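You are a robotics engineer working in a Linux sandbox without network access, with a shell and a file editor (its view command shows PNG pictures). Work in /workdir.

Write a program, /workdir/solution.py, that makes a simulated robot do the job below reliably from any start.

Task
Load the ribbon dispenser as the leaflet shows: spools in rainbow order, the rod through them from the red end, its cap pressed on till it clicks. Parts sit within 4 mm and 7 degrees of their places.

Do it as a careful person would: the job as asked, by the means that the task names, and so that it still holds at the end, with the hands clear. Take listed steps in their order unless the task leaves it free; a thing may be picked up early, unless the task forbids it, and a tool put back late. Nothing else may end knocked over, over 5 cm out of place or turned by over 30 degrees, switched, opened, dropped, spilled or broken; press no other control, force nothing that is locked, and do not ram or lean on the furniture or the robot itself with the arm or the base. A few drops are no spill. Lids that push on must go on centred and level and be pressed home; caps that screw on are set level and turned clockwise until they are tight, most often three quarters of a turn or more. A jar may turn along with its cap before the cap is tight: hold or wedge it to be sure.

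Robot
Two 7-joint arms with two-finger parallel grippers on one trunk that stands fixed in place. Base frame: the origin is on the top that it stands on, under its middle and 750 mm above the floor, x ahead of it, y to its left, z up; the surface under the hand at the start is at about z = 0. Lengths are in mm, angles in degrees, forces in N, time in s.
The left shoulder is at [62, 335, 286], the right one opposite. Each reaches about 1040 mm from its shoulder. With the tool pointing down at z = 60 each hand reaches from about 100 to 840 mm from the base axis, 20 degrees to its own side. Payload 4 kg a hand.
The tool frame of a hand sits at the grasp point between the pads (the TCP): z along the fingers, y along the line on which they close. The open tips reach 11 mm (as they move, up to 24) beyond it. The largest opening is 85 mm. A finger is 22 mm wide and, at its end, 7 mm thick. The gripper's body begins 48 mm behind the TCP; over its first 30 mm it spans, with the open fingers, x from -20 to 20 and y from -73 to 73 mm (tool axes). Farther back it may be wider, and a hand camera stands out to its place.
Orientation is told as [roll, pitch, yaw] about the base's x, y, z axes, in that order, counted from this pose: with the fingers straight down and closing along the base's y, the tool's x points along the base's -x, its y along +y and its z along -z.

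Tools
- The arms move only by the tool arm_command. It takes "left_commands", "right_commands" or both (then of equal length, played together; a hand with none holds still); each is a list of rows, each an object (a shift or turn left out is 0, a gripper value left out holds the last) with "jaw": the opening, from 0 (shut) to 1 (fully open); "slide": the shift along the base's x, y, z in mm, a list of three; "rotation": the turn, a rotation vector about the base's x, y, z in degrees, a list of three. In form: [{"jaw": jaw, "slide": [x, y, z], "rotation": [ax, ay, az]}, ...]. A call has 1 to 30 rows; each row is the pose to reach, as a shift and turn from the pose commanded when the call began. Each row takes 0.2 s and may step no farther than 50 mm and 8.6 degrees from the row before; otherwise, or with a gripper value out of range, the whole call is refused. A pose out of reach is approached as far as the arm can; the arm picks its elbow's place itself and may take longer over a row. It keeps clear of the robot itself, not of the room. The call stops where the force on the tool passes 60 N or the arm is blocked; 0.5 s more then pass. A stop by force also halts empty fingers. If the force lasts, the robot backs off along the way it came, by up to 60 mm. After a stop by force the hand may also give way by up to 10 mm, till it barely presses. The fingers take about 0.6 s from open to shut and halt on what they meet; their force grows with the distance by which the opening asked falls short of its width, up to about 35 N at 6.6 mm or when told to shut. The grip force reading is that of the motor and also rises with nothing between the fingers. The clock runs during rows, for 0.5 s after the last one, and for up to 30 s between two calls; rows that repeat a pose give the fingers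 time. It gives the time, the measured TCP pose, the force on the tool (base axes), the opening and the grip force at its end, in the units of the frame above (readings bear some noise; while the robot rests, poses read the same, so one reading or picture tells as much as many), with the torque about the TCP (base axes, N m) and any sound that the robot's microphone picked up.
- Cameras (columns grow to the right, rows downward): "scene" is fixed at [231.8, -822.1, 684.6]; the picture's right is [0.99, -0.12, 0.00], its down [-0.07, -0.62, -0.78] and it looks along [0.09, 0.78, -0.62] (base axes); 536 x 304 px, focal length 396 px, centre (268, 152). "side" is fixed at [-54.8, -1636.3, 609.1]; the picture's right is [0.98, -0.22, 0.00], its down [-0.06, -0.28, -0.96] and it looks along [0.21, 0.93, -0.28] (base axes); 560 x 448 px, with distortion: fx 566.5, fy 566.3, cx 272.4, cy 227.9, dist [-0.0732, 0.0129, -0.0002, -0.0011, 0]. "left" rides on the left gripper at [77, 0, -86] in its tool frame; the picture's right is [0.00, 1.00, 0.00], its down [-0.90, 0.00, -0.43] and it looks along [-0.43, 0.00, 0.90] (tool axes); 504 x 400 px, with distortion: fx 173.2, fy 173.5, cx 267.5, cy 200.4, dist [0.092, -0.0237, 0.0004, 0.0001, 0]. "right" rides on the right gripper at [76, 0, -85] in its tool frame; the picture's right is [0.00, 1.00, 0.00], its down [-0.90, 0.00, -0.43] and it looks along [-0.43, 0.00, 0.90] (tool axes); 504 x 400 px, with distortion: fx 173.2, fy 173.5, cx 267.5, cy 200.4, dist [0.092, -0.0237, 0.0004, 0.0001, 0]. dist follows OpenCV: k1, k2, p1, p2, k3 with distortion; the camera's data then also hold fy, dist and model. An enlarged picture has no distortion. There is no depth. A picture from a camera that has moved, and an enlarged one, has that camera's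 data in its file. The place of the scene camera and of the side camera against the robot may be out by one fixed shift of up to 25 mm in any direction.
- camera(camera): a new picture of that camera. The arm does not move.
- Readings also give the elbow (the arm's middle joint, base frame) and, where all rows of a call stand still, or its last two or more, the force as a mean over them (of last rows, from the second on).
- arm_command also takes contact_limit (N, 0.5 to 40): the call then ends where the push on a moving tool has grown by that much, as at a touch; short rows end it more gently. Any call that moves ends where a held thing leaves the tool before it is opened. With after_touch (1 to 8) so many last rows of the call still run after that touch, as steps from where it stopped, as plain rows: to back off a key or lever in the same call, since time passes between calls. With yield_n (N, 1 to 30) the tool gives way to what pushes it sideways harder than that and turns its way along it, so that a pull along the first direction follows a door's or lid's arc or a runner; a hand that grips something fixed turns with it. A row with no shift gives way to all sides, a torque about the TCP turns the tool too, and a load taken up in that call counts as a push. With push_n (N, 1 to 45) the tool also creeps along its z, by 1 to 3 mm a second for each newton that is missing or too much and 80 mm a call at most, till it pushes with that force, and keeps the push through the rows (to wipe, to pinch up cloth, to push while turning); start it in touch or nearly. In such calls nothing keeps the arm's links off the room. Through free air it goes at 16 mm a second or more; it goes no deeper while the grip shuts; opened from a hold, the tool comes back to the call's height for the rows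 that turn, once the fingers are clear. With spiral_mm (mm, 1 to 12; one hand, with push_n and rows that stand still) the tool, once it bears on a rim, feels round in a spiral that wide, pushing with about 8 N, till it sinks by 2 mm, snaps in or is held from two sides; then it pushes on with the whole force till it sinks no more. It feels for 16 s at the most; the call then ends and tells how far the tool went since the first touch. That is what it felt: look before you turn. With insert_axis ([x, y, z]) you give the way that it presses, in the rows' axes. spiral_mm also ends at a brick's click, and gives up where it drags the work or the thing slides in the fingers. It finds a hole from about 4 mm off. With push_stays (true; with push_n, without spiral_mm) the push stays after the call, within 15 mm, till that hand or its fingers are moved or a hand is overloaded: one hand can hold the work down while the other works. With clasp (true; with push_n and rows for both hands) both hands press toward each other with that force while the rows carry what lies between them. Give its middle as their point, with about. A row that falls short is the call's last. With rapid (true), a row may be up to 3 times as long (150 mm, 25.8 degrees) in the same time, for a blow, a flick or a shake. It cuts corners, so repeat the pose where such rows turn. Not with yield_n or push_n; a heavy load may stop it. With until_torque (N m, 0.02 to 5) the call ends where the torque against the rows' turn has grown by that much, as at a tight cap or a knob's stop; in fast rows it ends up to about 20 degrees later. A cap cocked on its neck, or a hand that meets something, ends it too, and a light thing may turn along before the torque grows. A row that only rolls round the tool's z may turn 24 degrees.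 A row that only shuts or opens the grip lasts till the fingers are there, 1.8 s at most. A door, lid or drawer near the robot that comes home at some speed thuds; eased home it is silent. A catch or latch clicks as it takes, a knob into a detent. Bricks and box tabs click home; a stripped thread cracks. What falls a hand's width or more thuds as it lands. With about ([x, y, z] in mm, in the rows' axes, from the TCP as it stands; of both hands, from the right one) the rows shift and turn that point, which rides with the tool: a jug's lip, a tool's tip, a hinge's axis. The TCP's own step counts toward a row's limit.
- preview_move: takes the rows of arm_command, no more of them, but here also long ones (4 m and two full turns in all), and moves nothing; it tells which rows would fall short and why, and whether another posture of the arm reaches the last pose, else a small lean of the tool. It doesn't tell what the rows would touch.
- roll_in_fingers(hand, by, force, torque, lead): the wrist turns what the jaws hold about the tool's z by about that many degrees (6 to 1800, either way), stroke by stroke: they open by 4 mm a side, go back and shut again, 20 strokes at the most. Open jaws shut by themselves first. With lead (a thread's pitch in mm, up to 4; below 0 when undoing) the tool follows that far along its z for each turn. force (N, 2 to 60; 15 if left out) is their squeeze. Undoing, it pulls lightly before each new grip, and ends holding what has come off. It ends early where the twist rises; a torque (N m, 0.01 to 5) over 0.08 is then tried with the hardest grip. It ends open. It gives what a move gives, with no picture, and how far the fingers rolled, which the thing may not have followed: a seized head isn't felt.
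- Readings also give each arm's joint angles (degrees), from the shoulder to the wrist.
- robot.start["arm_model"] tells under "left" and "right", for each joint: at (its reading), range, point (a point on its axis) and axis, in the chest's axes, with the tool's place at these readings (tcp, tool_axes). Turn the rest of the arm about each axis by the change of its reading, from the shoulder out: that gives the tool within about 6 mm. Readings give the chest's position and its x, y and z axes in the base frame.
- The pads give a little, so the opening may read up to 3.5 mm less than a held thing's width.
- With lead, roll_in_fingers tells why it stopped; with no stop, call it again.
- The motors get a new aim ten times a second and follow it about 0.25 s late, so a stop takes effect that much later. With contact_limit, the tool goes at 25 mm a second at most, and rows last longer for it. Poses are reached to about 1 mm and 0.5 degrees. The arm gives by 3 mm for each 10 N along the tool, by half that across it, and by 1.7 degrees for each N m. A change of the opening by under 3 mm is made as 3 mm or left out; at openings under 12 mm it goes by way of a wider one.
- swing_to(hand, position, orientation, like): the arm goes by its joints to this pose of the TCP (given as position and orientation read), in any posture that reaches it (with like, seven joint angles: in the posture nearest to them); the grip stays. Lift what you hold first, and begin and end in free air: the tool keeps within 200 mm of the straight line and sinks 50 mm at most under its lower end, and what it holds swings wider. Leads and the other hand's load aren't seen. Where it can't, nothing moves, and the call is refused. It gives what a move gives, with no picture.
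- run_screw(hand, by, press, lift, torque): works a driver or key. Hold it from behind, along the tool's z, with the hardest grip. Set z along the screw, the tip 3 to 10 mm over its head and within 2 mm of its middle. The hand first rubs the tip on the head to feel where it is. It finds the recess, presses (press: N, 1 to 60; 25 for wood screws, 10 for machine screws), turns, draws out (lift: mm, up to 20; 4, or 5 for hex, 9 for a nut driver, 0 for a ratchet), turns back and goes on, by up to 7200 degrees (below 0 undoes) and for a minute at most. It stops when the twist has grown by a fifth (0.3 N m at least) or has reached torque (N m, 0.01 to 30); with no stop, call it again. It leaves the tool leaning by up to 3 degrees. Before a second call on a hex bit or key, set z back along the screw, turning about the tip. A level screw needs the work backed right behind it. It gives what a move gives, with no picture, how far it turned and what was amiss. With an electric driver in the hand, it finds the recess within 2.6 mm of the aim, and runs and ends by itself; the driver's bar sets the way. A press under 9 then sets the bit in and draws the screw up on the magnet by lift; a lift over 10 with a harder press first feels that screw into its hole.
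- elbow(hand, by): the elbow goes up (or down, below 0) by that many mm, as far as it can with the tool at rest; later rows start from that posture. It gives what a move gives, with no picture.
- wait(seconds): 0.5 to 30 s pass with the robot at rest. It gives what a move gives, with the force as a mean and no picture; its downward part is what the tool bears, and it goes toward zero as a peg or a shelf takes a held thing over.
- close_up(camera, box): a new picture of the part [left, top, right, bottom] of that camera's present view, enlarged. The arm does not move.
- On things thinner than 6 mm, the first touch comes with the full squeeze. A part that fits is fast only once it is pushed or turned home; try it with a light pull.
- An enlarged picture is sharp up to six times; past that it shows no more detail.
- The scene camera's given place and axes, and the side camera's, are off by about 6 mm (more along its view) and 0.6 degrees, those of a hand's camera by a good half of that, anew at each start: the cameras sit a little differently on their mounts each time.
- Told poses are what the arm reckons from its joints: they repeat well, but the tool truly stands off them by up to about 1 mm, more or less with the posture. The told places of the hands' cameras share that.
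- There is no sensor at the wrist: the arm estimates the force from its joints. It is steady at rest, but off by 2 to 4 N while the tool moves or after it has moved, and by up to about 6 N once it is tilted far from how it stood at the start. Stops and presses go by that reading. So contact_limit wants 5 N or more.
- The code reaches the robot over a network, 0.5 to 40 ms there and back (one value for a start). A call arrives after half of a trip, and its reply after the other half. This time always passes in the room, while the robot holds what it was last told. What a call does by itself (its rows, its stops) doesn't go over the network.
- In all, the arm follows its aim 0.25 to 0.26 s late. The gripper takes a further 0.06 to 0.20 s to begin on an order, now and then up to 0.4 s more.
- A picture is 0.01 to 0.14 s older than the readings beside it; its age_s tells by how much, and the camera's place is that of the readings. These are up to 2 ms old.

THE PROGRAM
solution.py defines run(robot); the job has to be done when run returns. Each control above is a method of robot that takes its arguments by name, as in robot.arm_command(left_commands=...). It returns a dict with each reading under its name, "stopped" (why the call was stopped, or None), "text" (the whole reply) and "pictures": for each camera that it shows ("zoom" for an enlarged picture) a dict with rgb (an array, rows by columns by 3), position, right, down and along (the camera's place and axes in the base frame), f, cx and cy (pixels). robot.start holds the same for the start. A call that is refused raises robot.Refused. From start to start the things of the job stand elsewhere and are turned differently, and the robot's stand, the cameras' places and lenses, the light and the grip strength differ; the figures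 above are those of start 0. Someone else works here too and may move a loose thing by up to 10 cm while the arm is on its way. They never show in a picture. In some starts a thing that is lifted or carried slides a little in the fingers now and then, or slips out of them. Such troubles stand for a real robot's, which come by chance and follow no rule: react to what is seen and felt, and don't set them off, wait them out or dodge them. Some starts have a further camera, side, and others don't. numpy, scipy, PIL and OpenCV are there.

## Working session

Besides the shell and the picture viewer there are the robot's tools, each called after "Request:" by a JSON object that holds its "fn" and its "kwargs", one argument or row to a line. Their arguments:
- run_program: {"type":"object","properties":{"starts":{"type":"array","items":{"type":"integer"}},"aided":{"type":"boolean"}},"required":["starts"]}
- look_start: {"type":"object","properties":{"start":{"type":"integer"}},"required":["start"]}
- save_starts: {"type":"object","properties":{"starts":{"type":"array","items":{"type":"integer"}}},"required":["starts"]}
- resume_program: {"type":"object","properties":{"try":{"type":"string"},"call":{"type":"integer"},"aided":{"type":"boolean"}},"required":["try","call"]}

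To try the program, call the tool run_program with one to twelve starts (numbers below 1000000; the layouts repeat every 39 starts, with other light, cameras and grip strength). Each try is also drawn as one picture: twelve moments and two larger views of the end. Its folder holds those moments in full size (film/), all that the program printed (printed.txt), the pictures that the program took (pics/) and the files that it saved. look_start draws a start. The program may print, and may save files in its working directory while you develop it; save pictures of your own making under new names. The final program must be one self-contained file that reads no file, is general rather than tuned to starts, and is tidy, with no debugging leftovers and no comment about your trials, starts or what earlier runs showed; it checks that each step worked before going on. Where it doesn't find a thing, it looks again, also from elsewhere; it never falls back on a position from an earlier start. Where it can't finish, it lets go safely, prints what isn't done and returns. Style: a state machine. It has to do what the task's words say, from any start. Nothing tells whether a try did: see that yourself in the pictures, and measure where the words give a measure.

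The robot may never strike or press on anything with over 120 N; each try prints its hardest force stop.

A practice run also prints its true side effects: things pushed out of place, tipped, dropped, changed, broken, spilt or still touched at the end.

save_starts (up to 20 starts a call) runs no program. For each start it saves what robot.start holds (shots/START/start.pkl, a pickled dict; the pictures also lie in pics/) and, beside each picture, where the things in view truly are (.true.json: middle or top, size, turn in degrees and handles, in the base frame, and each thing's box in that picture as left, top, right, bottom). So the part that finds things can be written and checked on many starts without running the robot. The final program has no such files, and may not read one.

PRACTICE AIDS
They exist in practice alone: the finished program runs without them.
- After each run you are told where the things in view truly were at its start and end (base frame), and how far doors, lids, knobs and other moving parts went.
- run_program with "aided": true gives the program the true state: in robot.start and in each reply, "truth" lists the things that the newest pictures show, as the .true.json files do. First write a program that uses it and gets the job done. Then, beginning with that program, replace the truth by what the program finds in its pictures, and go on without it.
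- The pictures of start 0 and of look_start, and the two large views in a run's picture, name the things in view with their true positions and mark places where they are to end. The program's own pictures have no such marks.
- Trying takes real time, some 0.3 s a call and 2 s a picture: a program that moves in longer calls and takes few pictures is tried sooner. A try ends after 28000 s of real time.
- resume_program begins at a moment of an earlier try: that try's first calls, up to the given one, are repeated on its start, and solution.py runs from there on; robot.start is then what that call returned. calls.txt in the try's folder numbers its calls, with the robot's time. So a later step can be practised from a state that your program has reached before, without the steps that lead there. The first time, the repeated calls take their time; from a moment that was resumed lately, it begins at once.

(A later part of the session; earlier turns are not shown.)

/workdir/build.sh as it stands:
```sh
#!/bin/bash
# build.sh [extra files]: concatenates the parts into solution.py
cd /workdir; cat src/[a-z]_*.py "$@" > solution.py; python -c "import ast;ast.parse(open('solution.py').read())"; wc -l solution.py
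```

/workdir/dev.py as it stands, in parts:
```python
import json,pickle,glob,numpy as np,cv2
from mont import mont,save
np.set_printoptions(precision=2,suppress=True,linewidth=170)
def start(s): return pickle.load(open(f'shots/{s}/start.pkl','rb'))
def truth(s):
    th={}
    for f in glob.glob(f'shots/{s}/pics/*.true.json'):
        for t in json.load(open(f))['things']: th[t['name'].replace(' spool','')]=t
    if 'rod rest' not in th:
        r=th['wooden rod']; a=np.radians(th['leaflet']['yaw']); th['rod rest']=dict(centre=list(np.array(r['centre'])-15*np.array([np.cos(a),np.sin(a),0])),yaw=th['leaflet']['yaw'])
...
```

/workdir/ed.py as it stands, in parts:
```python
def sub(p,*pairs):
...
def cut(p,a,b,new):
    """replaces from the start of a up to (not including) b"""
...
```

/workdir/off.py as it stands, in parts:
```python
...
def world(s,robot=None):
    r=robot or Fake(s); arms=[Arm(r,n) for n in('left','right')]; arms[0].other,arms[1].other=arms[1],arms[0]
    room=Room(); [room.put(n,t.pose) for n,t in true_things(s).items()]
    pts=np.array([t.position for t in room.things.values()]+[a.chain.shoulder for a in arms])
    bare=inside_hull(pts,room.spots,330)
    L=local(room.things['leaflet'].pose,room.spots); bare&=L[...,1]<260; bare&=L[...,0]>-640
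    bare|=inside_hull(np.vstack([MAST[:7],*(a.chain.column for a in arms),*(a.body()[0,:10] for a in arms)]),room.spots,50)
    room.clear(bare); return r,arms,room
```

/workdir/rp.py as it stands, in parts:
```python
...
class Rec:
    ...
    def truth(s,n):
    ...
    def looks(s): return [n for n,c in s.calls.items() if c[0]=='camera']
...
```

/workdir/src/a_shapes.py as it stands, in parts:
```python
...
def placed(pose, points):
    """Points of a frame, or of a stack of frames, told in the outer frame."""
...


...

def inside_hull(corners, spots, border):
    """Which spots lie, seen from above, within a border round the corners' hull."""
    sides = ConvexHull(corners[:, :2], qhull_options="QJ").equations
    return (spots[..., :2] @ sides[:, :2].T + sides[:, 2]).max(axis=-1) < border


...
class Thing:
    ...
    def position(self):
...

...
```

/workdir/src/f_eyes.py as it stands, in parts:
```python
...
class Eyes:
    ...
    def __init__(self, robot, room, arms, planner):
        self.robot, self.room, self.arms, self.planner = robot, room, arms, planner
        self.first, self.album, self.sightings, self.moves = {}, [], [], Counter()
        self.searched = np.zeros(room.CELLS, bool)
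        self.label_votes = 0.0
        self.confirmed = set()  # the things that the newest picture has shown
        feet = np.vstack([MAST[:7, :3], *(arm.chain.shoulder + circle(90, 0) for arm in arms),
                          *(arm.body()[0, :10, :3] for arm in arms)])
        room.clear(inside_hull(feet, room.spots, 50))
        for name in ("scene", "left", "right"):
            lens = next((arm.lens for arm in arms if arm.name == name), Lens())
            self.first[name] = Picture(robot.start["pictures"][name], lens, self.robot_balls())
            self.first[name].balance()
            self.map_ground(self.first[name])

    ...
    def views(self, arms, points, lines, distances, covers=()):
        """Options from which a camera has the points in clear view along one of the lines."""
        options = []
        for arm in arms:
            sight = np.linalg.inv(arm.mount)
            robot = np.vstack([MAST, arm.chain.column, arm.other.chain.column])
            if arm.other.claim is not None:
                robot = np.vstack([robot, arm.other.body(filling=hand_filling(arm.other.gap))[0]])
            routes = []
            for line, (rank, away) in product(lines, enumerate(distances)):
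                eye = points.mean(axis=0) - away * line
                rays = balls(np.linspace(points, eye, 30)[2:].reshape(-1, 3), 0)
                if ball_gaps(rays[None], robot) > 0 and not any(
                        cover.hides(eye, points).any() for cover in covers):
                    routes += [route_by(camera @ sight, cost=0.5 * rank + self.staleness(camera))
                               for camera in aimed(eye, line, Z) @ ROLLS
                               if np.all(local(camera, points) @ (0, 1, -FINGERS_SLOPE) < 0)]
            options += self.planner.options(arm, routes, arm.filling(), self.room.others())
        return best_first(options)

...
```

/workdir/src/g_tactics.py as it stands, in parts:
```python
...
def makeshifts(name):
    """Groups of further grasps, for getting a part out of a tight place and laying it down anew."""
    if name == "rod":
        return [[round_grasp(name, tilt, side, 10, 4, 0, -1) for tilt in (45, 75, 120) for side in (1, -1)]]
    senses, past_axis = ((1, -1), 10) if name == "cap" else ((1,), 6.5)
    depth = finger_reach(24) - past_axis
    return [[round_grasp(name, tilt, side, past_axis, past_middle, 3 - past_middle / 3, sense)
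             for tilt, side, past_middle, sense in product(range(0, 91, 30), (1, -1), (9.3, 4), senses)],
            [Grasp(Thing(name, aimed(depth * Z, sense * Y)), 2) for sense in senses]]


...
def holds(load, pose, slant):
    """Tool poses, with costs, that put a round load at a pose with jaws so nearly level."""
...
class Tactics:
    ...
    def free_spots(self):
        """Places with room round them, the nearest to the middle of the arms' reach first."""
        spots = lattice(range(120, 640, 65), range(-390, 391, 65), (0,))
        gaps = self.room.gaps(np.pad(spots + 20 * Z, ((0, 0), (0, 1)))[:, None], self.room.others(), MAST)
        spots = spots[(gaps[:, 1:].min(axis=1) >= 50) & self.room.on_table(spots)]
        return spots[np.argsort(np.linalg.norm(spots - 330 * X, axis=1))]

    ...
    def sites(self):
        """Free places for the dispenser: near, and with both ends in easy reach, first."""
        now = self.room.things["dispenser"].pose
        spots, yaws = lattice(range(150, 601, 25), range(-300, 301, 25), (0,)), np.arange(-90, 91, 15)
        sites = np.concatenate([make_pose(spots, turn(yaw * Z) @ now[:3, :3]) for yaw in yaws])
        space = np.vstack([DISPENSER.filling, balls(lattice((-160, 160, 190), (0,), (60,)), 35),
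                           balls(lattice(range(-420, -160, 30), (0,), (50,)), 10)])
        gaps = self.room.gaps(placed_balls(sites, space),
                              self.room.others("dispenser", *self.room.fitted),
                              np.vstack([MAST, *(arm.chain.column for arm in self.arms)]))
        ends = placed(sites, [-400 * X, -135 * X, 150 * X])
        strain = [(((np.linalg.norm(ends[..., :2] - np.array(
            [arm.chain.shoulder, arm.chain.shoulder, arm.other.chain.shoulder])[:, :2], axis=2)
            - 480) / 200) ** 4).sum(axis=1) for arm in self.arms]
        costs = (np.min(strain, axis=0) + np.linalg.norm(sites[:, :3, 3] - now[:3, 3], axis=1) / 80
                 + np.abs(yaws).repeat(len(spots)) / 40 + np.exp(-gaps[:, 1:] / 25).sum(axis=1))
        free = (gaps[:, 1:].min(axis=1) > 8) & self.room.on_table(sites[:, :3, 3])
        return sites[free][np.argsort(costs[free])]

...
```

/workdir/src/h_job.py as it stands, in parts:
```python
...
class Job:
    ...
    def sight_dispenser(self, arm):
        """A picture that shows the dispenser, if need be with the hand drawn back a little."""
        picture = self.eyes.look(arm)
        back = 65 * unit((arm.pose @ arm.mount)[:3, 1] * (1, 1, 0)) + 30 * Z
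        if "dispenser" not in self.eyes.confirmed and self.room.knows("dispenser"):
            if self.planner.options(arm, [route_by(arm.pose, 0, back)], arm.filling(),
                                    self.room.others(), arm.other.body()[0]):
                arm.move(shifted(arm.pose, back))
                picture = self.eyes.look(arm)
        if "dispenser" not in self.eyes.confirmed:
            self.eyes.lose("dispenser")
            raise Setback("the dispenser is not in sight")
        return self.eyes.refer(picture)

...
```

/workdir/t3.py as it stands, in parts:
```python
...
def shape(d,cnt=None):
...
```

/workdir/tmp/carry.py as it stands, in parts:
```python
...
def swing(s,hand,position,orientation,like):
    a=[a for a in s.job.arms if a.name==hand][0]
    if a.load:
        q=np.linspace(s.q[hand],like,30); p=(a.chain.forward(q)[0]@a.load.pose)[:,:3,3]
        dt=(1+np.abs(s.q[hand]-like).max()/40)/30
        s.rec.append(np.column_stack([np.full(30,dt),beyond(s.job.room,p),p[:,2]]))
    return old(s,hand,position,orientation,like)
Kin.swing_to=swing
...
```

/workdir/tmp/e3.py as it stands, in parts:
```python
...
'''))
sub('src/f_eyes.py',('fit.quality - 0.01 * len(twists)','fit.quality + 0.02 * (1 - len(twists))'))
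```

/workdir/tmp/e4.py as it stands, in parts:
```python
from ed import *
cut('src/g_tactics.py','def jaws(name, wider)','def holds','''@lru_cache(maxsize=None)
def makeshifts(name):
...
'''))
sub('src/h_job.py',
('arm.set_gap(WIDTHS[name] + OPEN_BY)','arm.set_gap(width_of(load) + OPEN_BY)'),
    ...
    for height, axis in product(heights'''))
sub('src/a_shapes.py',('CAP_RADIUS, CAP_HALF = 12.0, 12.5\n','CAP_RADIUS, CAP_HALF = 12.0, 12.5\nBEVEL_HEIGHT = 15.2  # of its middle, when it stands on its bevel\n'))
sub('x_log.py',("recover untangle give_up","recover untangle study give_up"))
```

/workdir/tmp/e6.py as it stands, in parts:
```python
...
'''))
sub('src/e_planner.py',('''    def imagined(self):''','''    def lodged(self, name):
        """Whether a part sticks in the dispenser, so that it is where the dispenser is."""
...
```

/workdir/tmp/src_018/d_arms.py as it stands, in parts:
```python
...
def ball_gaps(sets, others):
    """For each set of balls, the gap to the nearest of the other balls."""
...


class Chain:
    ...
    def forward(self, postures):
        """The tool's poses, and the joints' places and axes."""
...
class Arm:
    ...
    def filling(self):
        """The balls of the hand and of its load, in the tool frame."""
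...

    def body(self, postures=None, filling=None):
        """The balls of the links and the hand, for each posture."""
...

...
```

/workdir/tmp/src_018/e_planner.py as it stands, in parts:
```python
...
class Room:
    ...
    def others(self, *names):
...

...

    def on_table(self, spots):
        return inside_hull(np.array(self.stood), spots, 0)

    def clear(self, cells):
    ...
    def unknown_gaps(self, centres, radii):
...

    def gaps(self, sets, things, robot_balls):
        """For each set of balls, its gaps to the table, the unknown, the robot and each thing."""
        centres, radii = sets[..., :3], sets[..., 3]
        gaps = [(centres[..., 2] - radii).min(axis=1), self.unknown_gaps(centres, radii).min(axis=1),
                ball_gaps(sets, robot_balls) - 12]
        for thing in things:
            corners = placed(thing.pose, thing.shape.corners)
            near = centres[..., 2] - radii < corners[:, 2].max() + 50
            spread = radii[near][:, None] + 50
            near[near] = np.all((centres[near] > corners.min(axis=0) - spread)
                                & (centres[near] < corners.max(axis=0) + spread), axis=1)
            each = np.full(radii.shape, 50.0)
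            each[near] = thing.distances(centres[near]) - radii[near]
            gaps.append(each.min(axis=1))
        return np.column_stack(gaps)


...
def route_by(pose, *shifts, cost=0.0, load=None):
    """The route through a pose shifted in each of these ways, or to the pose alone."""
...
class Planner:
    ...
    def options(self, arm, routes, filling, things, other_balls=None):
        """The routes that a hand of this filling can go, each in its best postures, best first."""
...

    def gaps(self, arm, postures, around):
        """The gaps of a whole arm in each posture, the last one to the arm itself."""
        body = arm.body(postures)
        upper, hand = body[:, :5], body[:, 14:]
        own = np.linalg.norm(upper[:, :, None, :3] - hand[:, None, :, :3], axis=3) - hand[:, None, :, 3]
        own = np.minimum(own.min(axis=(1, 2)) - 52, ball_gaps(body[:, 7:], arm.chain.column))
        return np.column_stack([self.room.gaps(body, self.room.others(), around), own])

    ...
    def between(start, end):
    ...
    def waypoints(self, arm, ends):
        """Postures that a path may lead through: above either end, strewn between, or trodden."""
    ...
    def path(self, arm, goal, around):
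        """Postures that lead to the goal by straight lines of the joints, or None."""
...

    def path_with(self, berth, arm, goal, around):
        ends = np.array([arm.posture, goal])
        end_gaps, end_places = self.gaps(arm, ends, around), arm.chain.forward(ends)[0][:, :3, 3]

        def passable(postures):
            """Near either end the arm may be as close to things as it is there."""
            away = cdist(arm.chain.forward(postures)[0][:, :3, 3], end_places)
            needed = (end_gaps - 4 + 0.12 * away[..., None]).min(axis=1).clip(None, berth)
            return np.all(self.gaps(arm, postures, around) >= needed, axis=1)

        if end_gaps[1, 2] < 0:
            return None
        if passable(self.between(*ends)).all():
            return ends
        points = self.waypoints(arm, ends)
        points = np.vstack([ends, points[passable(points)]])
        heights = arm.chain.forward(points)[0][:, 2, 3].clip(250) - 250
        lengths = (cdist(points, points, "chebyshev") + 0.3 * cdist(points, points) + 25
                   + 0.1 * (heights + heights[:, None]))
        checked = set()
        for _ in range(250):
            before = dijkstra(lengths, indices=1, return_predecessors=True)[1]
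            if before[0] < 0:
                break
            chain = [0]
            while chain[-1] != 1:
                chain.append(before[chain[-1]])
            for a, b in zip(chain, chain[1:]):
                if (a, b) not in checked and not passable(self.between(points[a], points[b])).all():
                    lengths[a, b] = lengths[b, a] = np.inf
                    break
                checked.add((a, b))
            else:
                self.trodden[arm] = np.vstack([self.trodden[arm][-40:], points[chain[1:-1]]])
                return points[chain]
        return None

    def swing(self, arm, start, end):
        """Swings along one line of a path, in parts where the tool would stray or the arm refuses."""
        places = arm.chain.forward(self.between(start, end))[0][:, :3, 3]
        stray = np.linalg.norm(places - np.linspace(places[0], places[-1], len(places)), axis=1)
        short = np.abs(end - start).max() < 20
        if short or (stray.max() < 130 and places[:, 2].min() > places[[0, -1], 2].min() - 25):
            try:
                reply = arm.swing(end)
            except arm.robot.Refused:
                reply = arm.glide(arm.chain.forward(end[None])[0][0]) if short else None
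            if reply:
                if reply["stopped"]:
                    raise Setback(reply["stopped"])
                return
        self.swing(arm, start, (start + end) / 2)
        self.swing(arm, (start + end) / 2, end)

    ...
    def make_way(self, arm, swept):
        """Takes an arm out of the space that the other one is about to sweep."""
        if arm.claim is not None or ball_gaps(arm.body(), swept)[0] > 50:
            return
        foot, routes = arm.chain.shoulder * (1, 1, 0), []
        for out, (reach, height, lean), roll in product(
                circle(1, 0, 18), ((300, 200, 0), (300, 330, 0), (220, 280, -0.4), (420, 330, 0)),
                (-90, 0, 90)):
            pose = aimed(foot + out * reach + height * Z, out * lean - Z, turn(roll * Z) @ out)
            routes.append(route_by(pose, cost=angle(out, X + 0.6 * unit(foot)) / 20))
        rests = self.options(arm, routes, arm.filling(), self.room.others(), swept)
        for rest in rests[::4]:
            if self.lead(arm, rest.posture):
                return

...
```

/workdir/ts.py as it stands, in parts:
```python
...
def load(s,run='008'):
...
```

View /workdir/tmp/m.png

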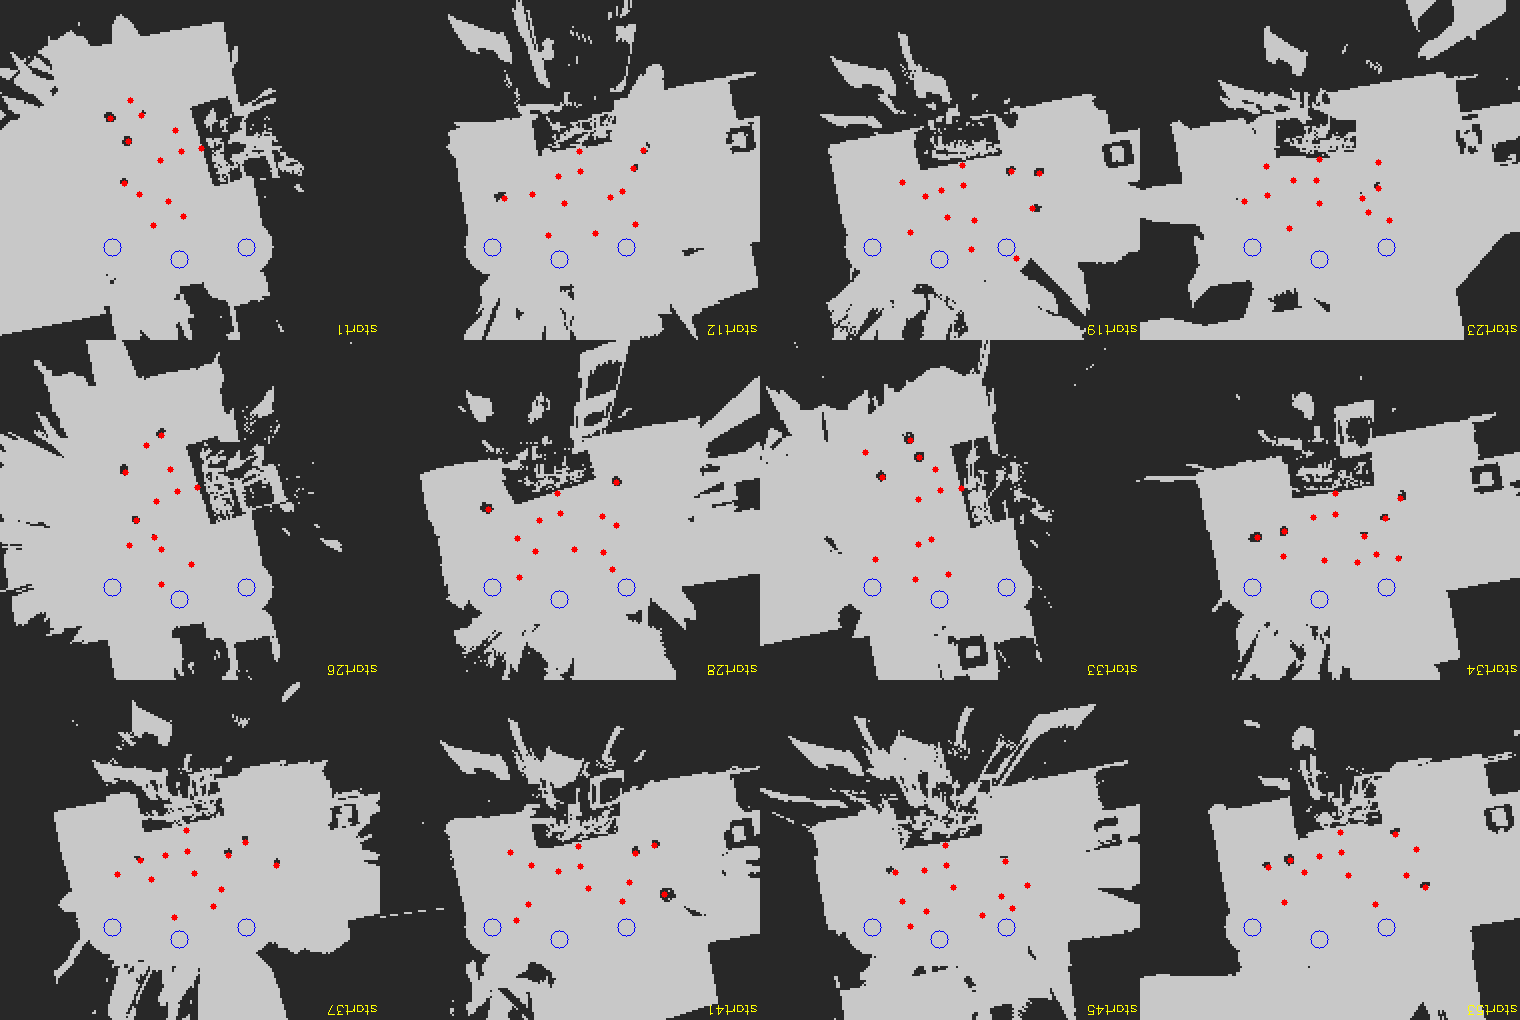

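```bash
cd /workdir && cp -r src tmp/src_020 && cat > tmp/e.py <<'E'
import sys; sys.path.insert(0,'/workdir')
from ed import *
sub('src/a_shapes.py',('''def inside_hull(corners, spots, border):
    """Which spots lie, seen from above, within a border round the corners' hull."""
    sides = ConvexHull(corners[:, :2], qhull_options="QJ").equations
    return (spots[..., :2] @ sides[:, :2].T + sides[:, 2]).max(axis=-1) < border
''','''def beyond_hull(corners, spots):
    """How far spots lie, seen from above, outside the corners' hull."""
    sides = ConvexHull(corners[:, :2], qhull_options="QJ").equations
    return (spots[..., :2] @ sides[:, :2].T + sides[:, 2]).max(axis=-1)
'''))
sub('src/e_planner.py',('''    def on_table(self, spots):
        return inside_hull(np.array(self.stood), spots, 0)
''','''    def overhang(self, spots):
        """How far spots lie outside the ground that is surely table."""
        return beyond_hull(np.array(self.stood), spots) if len(self.stood) > 3 else 0 * spots[..., 0]
'''),
('''        gaps = [(centres[..., 2] - radii).min(axis=1), self.unknown_gaps(centres, radii).min(axis=1),
                ball_gaps(sets, robot_balls) - 12]
''','''        padded = np.dstack([centres, radii + radii.clip(None, 12)])
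        gaps = [(centres[..., 2] - radii).min(axis=1), self.unknown_gaps(centres, radii).min(axis=1),
                ball_gaps(padded, robot_balls)]
'''),
('''    def gaps(self, arm, postures, around):
''','''    def hazard(self, arm, tools):
        """How badly an arm's load might fall from these poses: from high up, or off the table."""
        if not arm.load:
            return np.zeros(len(tools))
        places = placed(tools @ arm.load.pose, arm.load.shape.corners).mean(axis=1)
        return (self.room.overhang(places) - 40).clip(0) + 0.3 * (places[:, 2] - 220).clip(0)

    def errands(self, arm, routes, other_balls=None):
        """Options for an arm just as it is, with whatever it holds."""
        if arm.load and routes:
            hazards = self.hazard(arm, np.array([route.poses[-1] for route in routes]))
            routes = [route._replace(cost=route.cost + 8 + hazard / 6)
                      for route, hazard in zip(routes, hazards)]
        return self.options(arm, routes, arm.filling(), self.room.others(), other_balls)

    def gaps(self, arm, postures, around):
'''),
('rests = self.options(arm, routes, arm.filling(), self.room.others(), swept)\n        for rest in rests[::4]:','for rest in self.errands(arm, routes, swept)[::4]:'))
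cut('src/e_planner.py','    def path_with(self','    def swing(self','''    def path_with(self, berth, arm, goal, around):
        """The shortest way over the waypoints; only the lines that it would use are checked."""
        ends = np.array([arm.posture, goal])
        end_gaps, end_tools = self.gaps(arm, ends, around), arm.chain.forward(ends)[0]
        end_hazard = self.hazard(arm, end_tools).max()

        def tolls(postures):
            """Infinite where the arm is too near to something; at either end it may stay as near."""
            tools = arm.chain.forward(postures)[0]
            away = cdist(tools[:, :3, 3], end_tools[:, :3, 3])
            needed = (end_gaps - 4 + 0.12 * away[..., None]).min(axis=1).clip(None, berth)
            free = np.all(self.gaps(arm, postures, around) >= needed, axis=1)
            return np.where(free, (self.hazard(arm, tools) - end_hazard).clip(0), np.inf)

        if end_gaps[1, 2] < 0:
            return None
        if tolls(self.between(*ends)).max() < 25:
            return ends
        points = np.vstack([ends, self.waypoints(arm, ends)])
        point_tolls = np.append([0, 0], tolls(points[2:]))
        points, point_tolls = points[point_tolls < np.inf], point_tolls[point_tolls < np.inf]
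        extra = point_tolls + 0.1 * (arm.chain.forward(points)[0][:, 2, 3] - 250).clip(0)
        lengths = (cdist(points, points, "chebyshev") + 0.3 * cdist(points, points) + 25
                   + extra + extra[:, None])
        checked, best, least = set(), None, np.inf
        for _ in range(250):
            reached, before = dijkstra(lengths, indices=1, return_predecessors=True)
            if reached[0] > least - 20 or before[0] < 0:
                break
            chain = [0]
            while chain[-1] != 1:
                chain.append(before[chain[-1]])
            for a, b in zip(chain, chain[1:]):
                if (a, b) not in checked:
                    checked |= {(a, b), (b, a)}
                    toll = 2 * tolls(self.between(points[a], points[b])).max()
                    lengths[a, b] = lengths[b, a] = lengths[a, b] + toll
                if np.isinf(lengths[a, b]):
                    break
            length = lengths[chain[:-1], chain[1:]].sum()
            if length < least:
                best, least = points[chain], length
        if best is not None:
            self.trodden[arm] = np.vstack([self.trodden[arm][-40:], best[1:-1]])
        return best

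''')
sub('src/f_eyes.py',('inside_hull(feet, room.spots, 50)','beyond_hull(feet, room.spots) < 50'),
('self.planner.options(arm, routes, arm.filling(), self.room.others())','self.planner.errands(arm, routes)'))
sub('src/g_tactics.py',('& self.room.on_table(spots)]','& (self.room.overhang(spots) < 0)]'),
('& self.room.on_table(sites[:, :3, 3])','& (self.room.overhang(sites[:, :3, 3]) < 0)'),
('''    senses, past_axis = ((1, -1), 10) if name == "cap" else ((1,), 6.5)
''','''    senses, past_axis = (1, -1) if name == "cap" else (1,), 6.5
'''))
sub('src/h_job.py',('''            if self.planner.options(arm, [route_by(arm.pose, 0, back)], arm.filling(),
                                    self.room.others(), arm.other.body()[0]):
''','''            if self.planner.errands(arm, [route_by(arm.pose, 0, back)], arm.other.body()[0]):
'''))
E
./py tmp/e.py; grep -n "inside_hull\|\.on_table" src/*.py *.py | cut -c1-150; sed -i 's/inside_hull(pts,room.spots,330)/beyond_hull(pts,room.spots)<330/; s/room.spots,50)$/room.spots)<50/; s/bare|=inside_hull/bare|=beyond_hull/' off.py; ./build.sh; cat ed.py
```

```text
off.py:14:    bare=inside_hull(pts,room.spots,330)
off.py:16:    bare|=inside_hull(np.vstack([MAST[:7],*(a.chain.column for a in arms),*(a.body()[0,:10] for a in arms)]),room.spots,50)
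solution.py:102:def inside_hull(corners, spots, border):
solution.py:980:        return inside_hull(np.array(self.stood), spots, 0)
solution.py:1297:        room.clear(inside_hull(feet, room.spots, 50))
solution.py:1927:        spots = spots[(gaps[:, 1:].min(axis=1) >= 50) & self.room.on_table(spots)]
solution.py:1984:        free = (gaps[:, 1:].min(axis=1) > 8) & self.room.on_table(sites[:, :3, 3])
2513 solution.py
def sub(p,*pairs):
    p='/workdir/'+p; s=open(p).read()
    for a,b in pairs:
        assert s.count(a)==1,(p,a,s.count(a)); s=s.replace(a,b)
    open(p,'w').write(s)
def cut(p,a,b,new):
    """replaces from the start of a up to (not including) b"""
    p='/workdir/'+p; s=open(p).read(); assert s.count(a)==1,(a,s.count(a)); i=s.index(a); j=s.index(b,i+1) if b else len(s)
    open(p,'w').write(s[:i]+new+s[j:])
```

```bash
cd /workdir && sed -i 's/ if len(self.stood) > 3 else 0 \* spots\[..., 0\]//' src/e_planner.py && ./build.sh && sed -i 's/p=(a.chain.forward(q)\[0\]@a.load.pose)\[:,:3,3\]/p=placed(a.chain.forward(q)[0]@a.load.pose,a.load.shape.corners).mean(axis=1)/' tmp/carry.py; export OMP_NUM_THREADS=1 OPENBLAS_NUM_THREADS=1; ./py tmp/carry.py 6 7 17 23 27 29 33 37 38 15 9 3 2>&1 | tail -20
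```

```text
2513 solution.py
6 t=333 cpu=24 carried 56s out>30 1.2s >100 0.0s max 63 z>220 0.5s >320 0.0s max 242 
7 t=309 cpu=18 carried 52s out>30 3.9s >100 0.0s max 54 z>220 0.0s >320 0.0s max 217 
17 t=315 cpu=25 carried 56s out>30 4.5s >100 0.0s max 68 z>220 0.0s >320 0.0s max 215 
23 t=315 cpu=21 carried 52s out>30 1.2s >100 0.0s max 46 z>220 0.0s >320 0.0s max 210 
27 t=318 cpu=17 carried 47s out>30 1.8s >100 0.8s max 159 z>220 0.0s >320 0.0s max 216 
29 t=306 cpu=24 carried 54s out>30 4.0s >100 2.9s max 190 z>220 3.6s >320 0.0s max 267 
33 t=310 cpu=18 carried 49s out>30 0.4s >100 0.0s max 72 z>220 0.0s >320 0.0s max 213 
37 t=345 cpu=25 carried 54s out>30 6.9s >100 0.0s max 45 z>220 0.0s >320 0.0s max 214 
38 t=343 cpu=34 carried 54s out>30 2.5s >100 0.0s max 43 z>220 2.3s >320 0.0s max 247 
15 t=349 cpu=28 carried 57s out>30 2.7s >100 0.0s max 55 z>220 2.9s >320 0.0s max 266 
9 t=325 cpu=35 carried 57s out>30 1.8s >100 0.0s max 54 z>220 5.0s >320 0.0s max 288 
3 t=362 cpu=46 carried 56s out>30 2.1s >100 0.0s max 45 z>220 0.0s >320 0.0s max 181 
```

```bash
cd /workdir && sed -i 's/^    return old(s,hand/        if s.rec[-1][:,1].max()>100 and "-w" in sys.argv: print(s.state,a.name,a.load.name,p[0].round(),p[15].round(),p[-1].round(),s.rec[-1][[0,15,-1],1].round(),(like-s.q[hand]).round())\n    return old(s,hand/' tmp/carry.py; ./py tmp/carry.py -w 27 29 2>&1 | tail -20
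```

```text
27 t=318 cpu=19 carried 47s out>30 1.8s >100 0.8s max 159 z>220 0.0s >320 0.0s max 216 
29 t=306 cpu=26 carried 54s out>30 4.0s >100 2.9s max 190 z>220 3.6s >320 0.0s max 267 
```

```bash
cd /workdir && cat tmp/carry.py | sed -n 8,17p; cat py
```

```text
def swing(s,hand,position,orientation,like):
    a=[a for a in s.job.arms if a.name==hand][0]
    if a.load:
        q=np.linspace(s.q[hand],like,30); p=placed(a.chain.forward(q)[0]@a.load.pose,a.load.shape.corners).mean(axis=1)
        dt=(1+np.abs(s.q[hand]-like).max()/40)/30
        s.rec.append(np.column_stack([np.full(30,dt),beyond(s.job.room,p),p[:,2]]))
        if s.rec[-1][:,1].max()>100 and "-w" in sys.argv: print(s.state,a.name,a.load.name,p[0].round(),p[15].round(),p[-1].round(),s.rec[-1][[0,15,-1],1].round(),(like-s.q[hand]).round())
    return old(s,hand,position,orientation,like)
Kin.swing_to=swing
import io,contextlib
#!/bin/bash
cd /workdir; PYTHONPATH=/workdir:$PYTHONPATH exec python "$@"
```

```bash
cd /workdir && sed -i 's/(like-s.q\[hand\]).round())/(like-s.q[hand]).round(),file=sys.stderr)/' tmp/carry.py; ./py tmp/carry.py -w 27 29 2>&1 | tail -20
```

```text
aim left rod [643. 348. 138.] [633. 392. 110.] [620. 434.  84.] [ 75. 118. 159.] [-5.  4.  2.  1.  4. -1. -3.]
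27 t=318 cpu=19 carried 47s out>30 1.8s >100 0.8s max 159 z>220 0.0s >320 0.0s max 216 
seat right pink [ 385. -551.   76.] [ 589. -570.  185.] [ 654. -486.  261.] [  0. 173. 172.] [ 33. -25.  44.  14.  61.  56.  31.]
seat right pink [ 654. -486.  261.] [ 564. -420.  245.] [ 369. -413.  184.] [172.  61. -66.] [ 33. -25.  44.  14.  61.  56.  31.]
29 t=306 cpu=27 carried 54s out>30 4.0s >100 2.9s max 190 z>220 3.6s >320 0.0s max 267 
```

```bash
cd /workdir && cat mkres.py; cat lg; cat x_log.py | head -50; ./lg 020_start64 | tail -30 | cut -c1-160 | head -20
```

```text
# mkres.py RUN call [extra files]: builds a solution that resumes from the last snapshot at or before that call
import sys,pickle,zlib,base64,os
P=pickle.load(open(f'runs/{sys.argv[1]}/calls.pkl','rb')); c=[c for c in P if c[0]=='snap' and c[1]<=int(sys.argv[2])][-1]
blob=base64.b64encode(zlib.compress(pickle.dumps((P[0][1],c)))).decode()
open('tmp/res.py','w').write(f"\nimport zlib as _z, base64 as _b\n_RES=_pk.loads(_z.decompress(_b.b64decode('{blob}')))\n")
os.system('./build.sh devtools.py x_log.py tmp/res.py '+' '.join(sys.argv[3:])); print('resume at call',c[1],c[7]['state'],c[2])
#!/bin/bash
# lg RUN: the notable lines of a log
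for r in "$@"; do echo "== $r"; grep -E "SETBACK|LOSE|  ! |STATE (search|find_label|set_down|relocate|give_up|finish)|home\? .* False|Error|END|line [0-9]" /workdir/runs/$r/log.txt | cut -c1-${W:-170} | head -${N:-25}; done


# ---- dev only: logging
import pickle as _pk, time as _time, traceback as _tb, functools as _ft
np.set_printoptions(precision=1,suppress=True,linewidth=200)
_L=open('log.txt','w'); _S=dict(t=0,n=0,truth={},pic=None); _P=[]
def _log(*a): print(f"{_S['t']:6.1f} #{_S['n']}",*a,file=_L,flush=True)
class _Proxy:
    def __init__(s,r): s.r=r; s.start=r.start; s.Refused=r.Refused; _S['truth']=truth_things(r.start.get('truth',[])); _P.append(('start',r.start))
    def __getattr__(s,k):
        def f(**a):
            try: o=getattr(s.r,k)(**a)
            except s.Refused as e: _log('REFUSED',k,str(e)[:200]); _P.append(('refused',_S['n'],a)); raise
            _S['n']+=1; _S['t']=o.get('time_s',_S['t'])
            if 'truth' in o: _S['truth'].update(truth_things(o['truth'])); _S['raw']=o['truth']
            extra=[l for l in o['text'].split('\n') if any(w in l.lower() for w in('sound','click','thud','heard','slid','slip'))]
            if o['stopped'] or extra: _log('   !',k,(o['stopped'] or '')[:70],[e[:150] for e in extra],[np.array(o[h+'_force']) for h in('left','right')])
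            _P.append((k,a,o)); return o
        return f
def _err(name,pose):
    t=_S['truth'].get(name)
    if t is None: return ''
    k=0 if name=='dispenser' else 2
    return f"{(pose[:3,3]-t.position)}{angle(pose[:3,k],t.pose[:3,k]):.1f}"
def _wrap(cls,name,after):
    g=getattr(cls,name)
    @_ft.wraps(g)
    def f(s,*a,**k):
        r=g(s,*a,**k); after(s,r,*a); return r
    setattr(cls,name,f)
def _state(name):
    g=getattr(Job,name)
    @_ft.wraps(g)
    def f(s):
        if name not in('decide','arrange'): _log('STATE',name,s.part)
        if name not in('decide','survey','relocate'): _P.append(('snap',_S['n'],s.part,{n:t.pose for n,t in s.room.things.items()},dict(s.room.fitted),s.room.bare.copy(),[a.lens.__dict__.copy() for a in s.arms],dict(state=name,lost=set(s.room.lost),stood=list(s.room.stood),loads=[a.load and (a.load.name,a.load.pose) for a in s.arms],claims=[a.claim for a in s.arms],votes=s.eyes.label_votes,sightings=[tuple(x) for x in s.eyes.sightings],moves=dict(s.eyes.moves),inspected=set(s.inspected))))
        try: return g(s)
        except Setback as e: _log('SETBACK',e); raise
    setattr(Job,name,f)
for _n in [n for n in 'survey decide arrange search find_label inspect fetch set_down relocate seat aim thread brace press recover untangle study give_up finish'.split() if hasattr(Job,n)]: _state(_n)
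_fo=fit_outline; _F=[]
def fit_outline(*a,**k):
    r=_fo(*a,**k); _S['fit']=r; _F.append((a[1],round(r.quality,2),r.count)); del _F[:-30]; return r
_wrap(Eyes,'notice',lambda s,r,p:_log('  look',' '.join(f"{n[:3]}:{distance(s.room.things[n].pose,_S['truth'][n].pose) if n in _S['truth'] else 0:.1f}" for n in sorted(s.confirmed)),'| lost',sorted(s.room.lost),'votes %.1f'%s.label_votes,'leaf'*('leaflet' in s.room.things)))
_wrap(Eyes,'lose',lambda s,r,n:_log('  LOSE',n,_F[-3:]))
_wrap(Eyes,'refer',lambda s,r,p:_log('  refer',_F[-1],placed(p.correction,s.room.things['dispenser'].position[None])[0]-s.room.things['dispenser'].position))
_ml=Arm.hold
def _hold(s,pose):
    old=s.carried.pose; _ml(s,pose); _log('  hold',_F[-2:],local(s.pose,pose[:3,3])-local(s.pose,old[:3,3]),'%.1f'%angle(old[:3,2],pose[:3,2]))
Arm.hold=_hold
== 020_start64
  28.7 #13 STATE find_label red
  52.3 #26   ! TEST DROP red [ 377.9 -198.2  133.2]
  54.8 #27    ! arm_command  ['heard: thud'] [array([ 0.9, -0.7, -0.2]), array([0.9, 1.6, 0. ])]
  54.8 #27 SETBACK test drop
  54.8 #27   LOSE red [('blue', 0.92, 121), ('pink', 0.75, 119), ('cap', 0.89, 42)]
  54.8 #27 STATE search red
 142.7 #76   ! TEST DROP yellow [ 227.4 -474.6  191.1]
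 145.4 #77    ! arm_command  ['heard: thud'] [array([-0.7,  0.5, -1.5]), array([0.7, 1. , 0.7])]
 145.4 #77 SETBACK test drop
 145.4 #77   LOSE yellow [('orange', 0.91, 48), ('yellow', 0.79, 116), ('blue', 0.93, 85)]
 145.4 #77 STATE search yellow
 251.7 #132   ! TEST DROP teal [ 294.4 -150.2  113. ]
 254.2 #133 SETBACK test drop
 254.2 #133   LOSE teal [('dispenser', 0.82, 245), ('green', 0.85, 96), ('teal', 0.96, 115)]
 254.2 #133 STATE search teal
 256.7 #135   home? teal False ('teal', 0.63, 49) [-2.9  0.5 -1.4]
 272.9 #144 STATE set_down teal
 280.9 #149    ! arm_command stopped in row 3 (left hand): the force on the tool changed by as much [] [array([0.2, 0.4, 1.8]), array([-0.4,  1. ,  0.8])]
 393.9 #208   ! TEST DROP purple [393.  -86.2 219.1]
```

```bash
cd /workdir && grep -E "STATE" runs/020_start64/log.txt | awk '{print $2,$4,$5}' | sed -n '/#3[3-6][0-9]/p' | tr '\n' ';'; ./py mkres.py 020_start64 350
```

```text
#338 fetch cap;#346 brace cap;#348 recover cap;#348 search cap;#350 fetch cap;#350 untangle cap;#350 recover cap;#353 study cap;#356 fetch cap;#356 untangle cap;#356 recover cap;#359 study cap;#362 fetch cap;#362 untangle cap;#362 recover cap;#365 study cap;#368 fetch cap;#368 untangle cap;#368 recover cap;2610 solution.py
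resume at call 350 recover cap
```

Request:
{"fn": "resume_program", "kwargs": {
  "try": "020_start64",
  "call": 350,
  "aided": true
}}

```text
start 64: the program ran to its end; ended at 1316 s after 415 calls; force stops 0; side effects: none; picture: runs/021_start64/film.png
truly, at the start (base frame, mm): ribbon dispenser middle [268.0, -148.0, 29.0], turned -85.0 degrees; red spool middle [394.0, -377.0, 11.0], turned -129.0 degrees; orange spool middle [303.0, 238.0, 11.0], turned -48.0 degrees; yellow spool middle [234.0, -487.0, 11.0], turned -69.0 degrees; green spool middle [169.0, 22.0, 11.0], turned -169.0 degrees; teal spool middle [155.0, 149.0, 11.0], turned 135.0 degrees; blue spool middle [299.0, -563.0, 11.0], turned -166.0 degrees; purple spool middle [324.0, 41.0, 11.0], turned -105.0 degrees; pink spool middle [463.0, -463.0, 11.0], turned 121.0 degrees; wooden rod middle [383.0, -137.0, 28.0], turned -175.0 degrees; end cap middle [166.0, -290.0, 13.0], turned 135.0 degrees; leaflet middle [580.0, -119.0, 133.0], turned -85.0 degrees; flameless candle middle [465.0, -815.0, 32.0], turned -79.0 degrees; rod rest middle [381.0, -122.0, 15.0], turned -85.0 degrees; candle cup middle [367.0, -835.0, 9.0], turned -79.0 degrees; corner post middle [421.0, -926.0, 80.0], turned 11.0 degrees
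truly, at the end (base frame, mm): ribbon dispenser middle [175.0, -49.0, 29.0], turned -55.0 degrees; red spool middle [121.0, 29.0, 39.0], turned 35.0 degrees; orange spool middle [136.0, 7.0, 39.0], turned 35.0 degrees; yellow spool middle [152.0, -15.0, 39.0], turned 35.0 degrees; green spool middle [167.0, -38.0, 39.0], turned -145.0 degrees; teal spool middle [315.0, 65.0, 11.0], turned 153.0 degrees; blue spool middle [199.0, -84.0, 39.0], turned 35.0 degrees; purple spool middle [437.0, -113.0, 11.0], turned 102.0 degrees; pink spool middle [230.0, -128.0, 39.0], turned -145.0 degrees; wooden rod middle [172.0, -45.0, 39.0], turned -145.0 degrees; end cap middle [251.0, -160.0, 39.0], turned -145.0 degrees; rod rest middle [381.0, -122.0, 15.0], turned -85.0 degrees; leaflet middle [580.0, -119.0, 133.0], turned -85.0 degrees
fetch (cap): no arm has a free way there
fetch (cap): no arm has a free way there
seat (teal): the spool does not go down into its slot
seat (teal): the spool does not go down into its slot
seat (teal): the spool does not go down into its slot
seat (teal): the spool does not go down into its slot
seat (teal): the spool does not go down into its slot
seat (teal): the spool does not go down into its slot
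seat (teal): the spool does not go down into its slot
seat (teal): the spool does not go down into its slot
seat (teal): the spool does not go down into its slot
seat (teal): the spool does not go down into its slot
seat (teal): the spool does not go down into its slot
seat (teal): the spool does not go down into its slot
Not done: teal, purple
t=1316 calls=413 wall=557
peak MB 381 (-1, -1) (-1, -1) (-1, -1)
```

```bash
cd /workdir; grep -E "home\?|STATE (inspect|aim|thread|relocate|set_down)" runs/020_start64/log.txt | sed -n '1,60p' | cut -c1-140 | tail -42; echo; grep -E "STATE|home\?|LOSE|SETBACK" runs/021_start64/log.txt | cut -c1-140 | head -48
```

```text
  87.6 #48   home? red True ('red', 0.83, 93) [-0.4  0.3 -1. ]
 121.5 #66   home? orange True ('orange', 0.91, 48) [-0.8 -0.   0.1]
 185.7 #100   home? yellow True ('yellow', 0.76, 95) [-0.1  0.1  0.5]
 224.6 #120   home? green True ('green', 0.85, 96) [0.4 0.  0.6]
 256.7 #135   home? teal False ('teal', 0.63, 49) [-2.9  0.5 -1.4]
 272.9 #144 STATE set_down teal
 331.6 #175   home? teal True ('teal', 0.95, 48) [1.1 0.  0.4]
 374.2 #199   home? blue True ('blue', 0.91, 48) [ 0.6 -0.3  0.2]
 428.9 #225 STATE set_down purple
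 473.4 #251   home? purple True ('purple', 0.89, 49) [0.3 0.1 0.7]
 557.5 #291   home? pink True ('pink', 0.9, 47) [-0.8  0.2 -2.7]
 557.5 #291 STATE inspect rod
 562.7 #293   home? orange True ('orange', 0.69, 71) [-1.2  0.2  0.2]
 562.7 #293   home? yellow True ('yellow', 0.79, 53) [-0.9  0.6  0.3]
 562.7 #293   home? green True ('green', 0.54, 52) [-0.1  0.4 -0.3]
 562.7 #293   home? teal True ('teal', 0.54, 55) [0.2 0.1 0.9]
 562.7 #293   home? blue True ('blue', 0.67, 54) [-0.3  0.4  0.5]
 562.7 #293   home? purple True ('purple', 0.83, 49) [ 0.1  0.5 -0.8]
 562.7 #293   home? pink True ('pink', 0.73, 56) [ 0.5  0.6 -0.6]
 562.7 #293 STATE inspect rod
 569.6 #296   home? red True ('red', 0.48, 50) [-0.9  0.1  0.7]
 581.6 #303 STATE aim rod
 602.5 #315 STATE thread rod
 652.3 #350   home? cap False ('cap', 0.16, 100) [0.4 0.3 0.7]
 685.8 #377 STATE relocate cap
 743.2 #422 STATE relocate cap

   0.0 #0 STATE recover cap
   0.0 #0 STATE fetch cap
   0.0 #0 SETBACK no arm has a free way there
   0.0 #0 STATE untangle cap
   0.0 #0 STATE recover cap
 653.7 #3 STATE study cap
 657.0 #5 STATE fetch cap
 657.0 #5 SETBACK no arm has a free way there
 657.0 #5 STATE untangle cap
 657.0 #5 STATE recover cap
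 660.9 #8 STATE study cap
 664.4 #10   LOSE cap [('dispenser', 0.37, 70), ('dispenser', 0.36, 69), ('cap', 0.11, 109)]
 664.4 #10   home? cap False ('cap', 0.35, 57) [ 3.4 -1.4 -0.9]
 664.4 #11 STATE fetch cap
 685.9 #22 STATE brace cap
 685.9 #22 STATE set_down cap
 700.1 #30 STATE fetch cap
 717.8 #39 STATE brace cap
 730.3 #47 STATE press cap
 747.4 #62 STATE inspect None
 754.2 #65   home? red True ('red', 0.78, 46) [ 0.7  0.1 -0.4]
 754.2 #65   home? orange True ('orange', 0.74, 66) [-0.4 -0.6 -0.2]
 754.2 #65   home? yellow True ('yellow', 0.76, 54) [-0.4 -0.4  1. ]
 754.2 #65   home? green True ('green', 0.5, 54) [-0.9 -0.3  0.6]
 754.2 #65   home? teal False ('teal', 0.14, 47) [-3.8 -0.4  0.1]
 754.2 #65   LOSE teal [('yellow', 0.76, 54), ('green', 0.5, 54), ('teal', 0.14, 47)]
 754.2 #65   home? blue True ('blue', 0.61, 52) [-1.  -0.1 -0.3]
 754.2 #65   home? purple False ('purple', 0.34, 46) [-3.7  0.5  0.3]
 754.2 #65   LOSE purple [('teal', 0.14, 47), ('blue', 0.61, 52), ('purple', 0.34, 46)]
 754.2 #65   home? pink True ('pink', 0.43, 88) [ 0.  -0.7 -0.8]
 754.2 #65   home? cap True ('cap', 0.74, 56) [ 1.  -0.1 -0.5]
 754.2 #65 STATE search teal
 760.1 #68   home? teal False ('teal', 0.4, 45) [ 2.6  0.4 -1.5]
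 760.1 #68   home? purple False ('purple', 0.28, 46) [ 3.7 -0.1 -1.2]
 760.1 #68 STATE search teal
 764.3 #70   home? teal False ('teal', 0.03, 52) [-0.4 -0.1 -0.6]
 764.3 #70 STATE search teal
 771.5 #73   home? teal False ('teal', 0.21, 37) [-4.6  0.1  0.6]
 771.5 #73 STATE search teal
 777.8 #76 STATE fetch teal
 792.2 #84 STATE seat teal
 806.6 #96 SETBACK the spool does not go down into its slot
 806.6 #96 STATE recover teal
 807.9 #97 STATE seat teal
 821.3 #109 SETBACK the spool does not go down into its slot
 821.3 #109 STATE recover teal
 822.6 #110 STATE set_down teal
 834.3 #117 STATE fetch teal
```

```bash
cd /workdir && cat > tmp/q.py <<'E'
from rp import *
for run in ('020_start64','021_start64'):
    R=Rec(run); last={}
    for n in [0]+R.looks():
        T=R.truth(n)
        for k in ('teal','purple','dispenser'):
            if k in T and (k not in last or np.linalg.norm(last[k]-T[k].position)>25): last[k]=T[k].position; print(run,n,k,T[k].position.round())
E
./py tmp/q.py
```

```text
020_start64 0 teal [155. 149.  11.]
020_start64 0 purple [324.  41.  11.]
020_start64 0 dispenser [ 268. -148.    0.]
020_start64 135 teal [ 365. -166.   26.]
020_start64 147 teal [250.  65.  74.]
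020_start64 158 teal [250.  66.  11.]
020_start64 167 teal [ 268. -163.  103.]
020_start64 169 teal [ 274. -228.  134.]
020_start64 175 teal [ 269. -162.   40.]
020_start64 215 purple [422. -89.  15.]
020_start64 228 purple [314.  61.  81.]
020_start64 237 purple [314.  64.  11.]
020_start64 245 purple [ 273. -219.  105.]
020_start64 251 purple [ 274. -216.   40.]
020_start64 436 teal [ 251. -139.   40.]
020_start64 436 purple [ 256. -192.   39.]
020_start64 436 dispenser [ 250. -124.    0.]
021_start64 0 teal [155. 149.  11.]
021_start64 0 purple [324.  41.  11.]
021_start64 0 dispenser [ 268. -148.    0.]
021_start64 2 teal [ 424. -379.   25.]
021_start64 2 purple [ 437. -113.   11.]
021_start64 86 teal [ 268. -160.  104.]
021_start64 112 teal [316.  65.  93.]
021_start64 120 teal [317.  67.  25.]
021_start64 128 teal [ 269. -162.  104.]
021_start64 130 teal [ 273. -227.  134.]
021_start64 139 teal [ 271. -160.  105.]
021_start64 141 teal [ 275. -225.  135.]
021_start64 155 teal [314.  65.  79.]
021_start64 167 teal [316.  66.  11.]
021_start64 177 dispenser [225. -99.   0.]
021_start64 193 teal [ 226. -114.  105.]
021_start64 220 teal [316.  66.  78.]
021_start64 228 teal [315.  66.  11.]
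021_start64 238 teal [ 226. -114.  104.]
021_start64 266 teal [317.  66.  78.]
021_start64 275 teal [315.  66.  11.]
021_start64 300 teal [ 231. -113.  105.]
021_start64 329 teal [317.  67.  78.]
021_start64 337 teal [315.  66.  11.]
021_start64 347 teal [ 231. -113.  104.]
021_start64 376 teal [317.  66.  78.]
021_start64 386 teal [315.  66.  11.]
021_start64 396 dispenser [175. -49.   0.]
021_start64 408 teal [315.  66.  77.]
```

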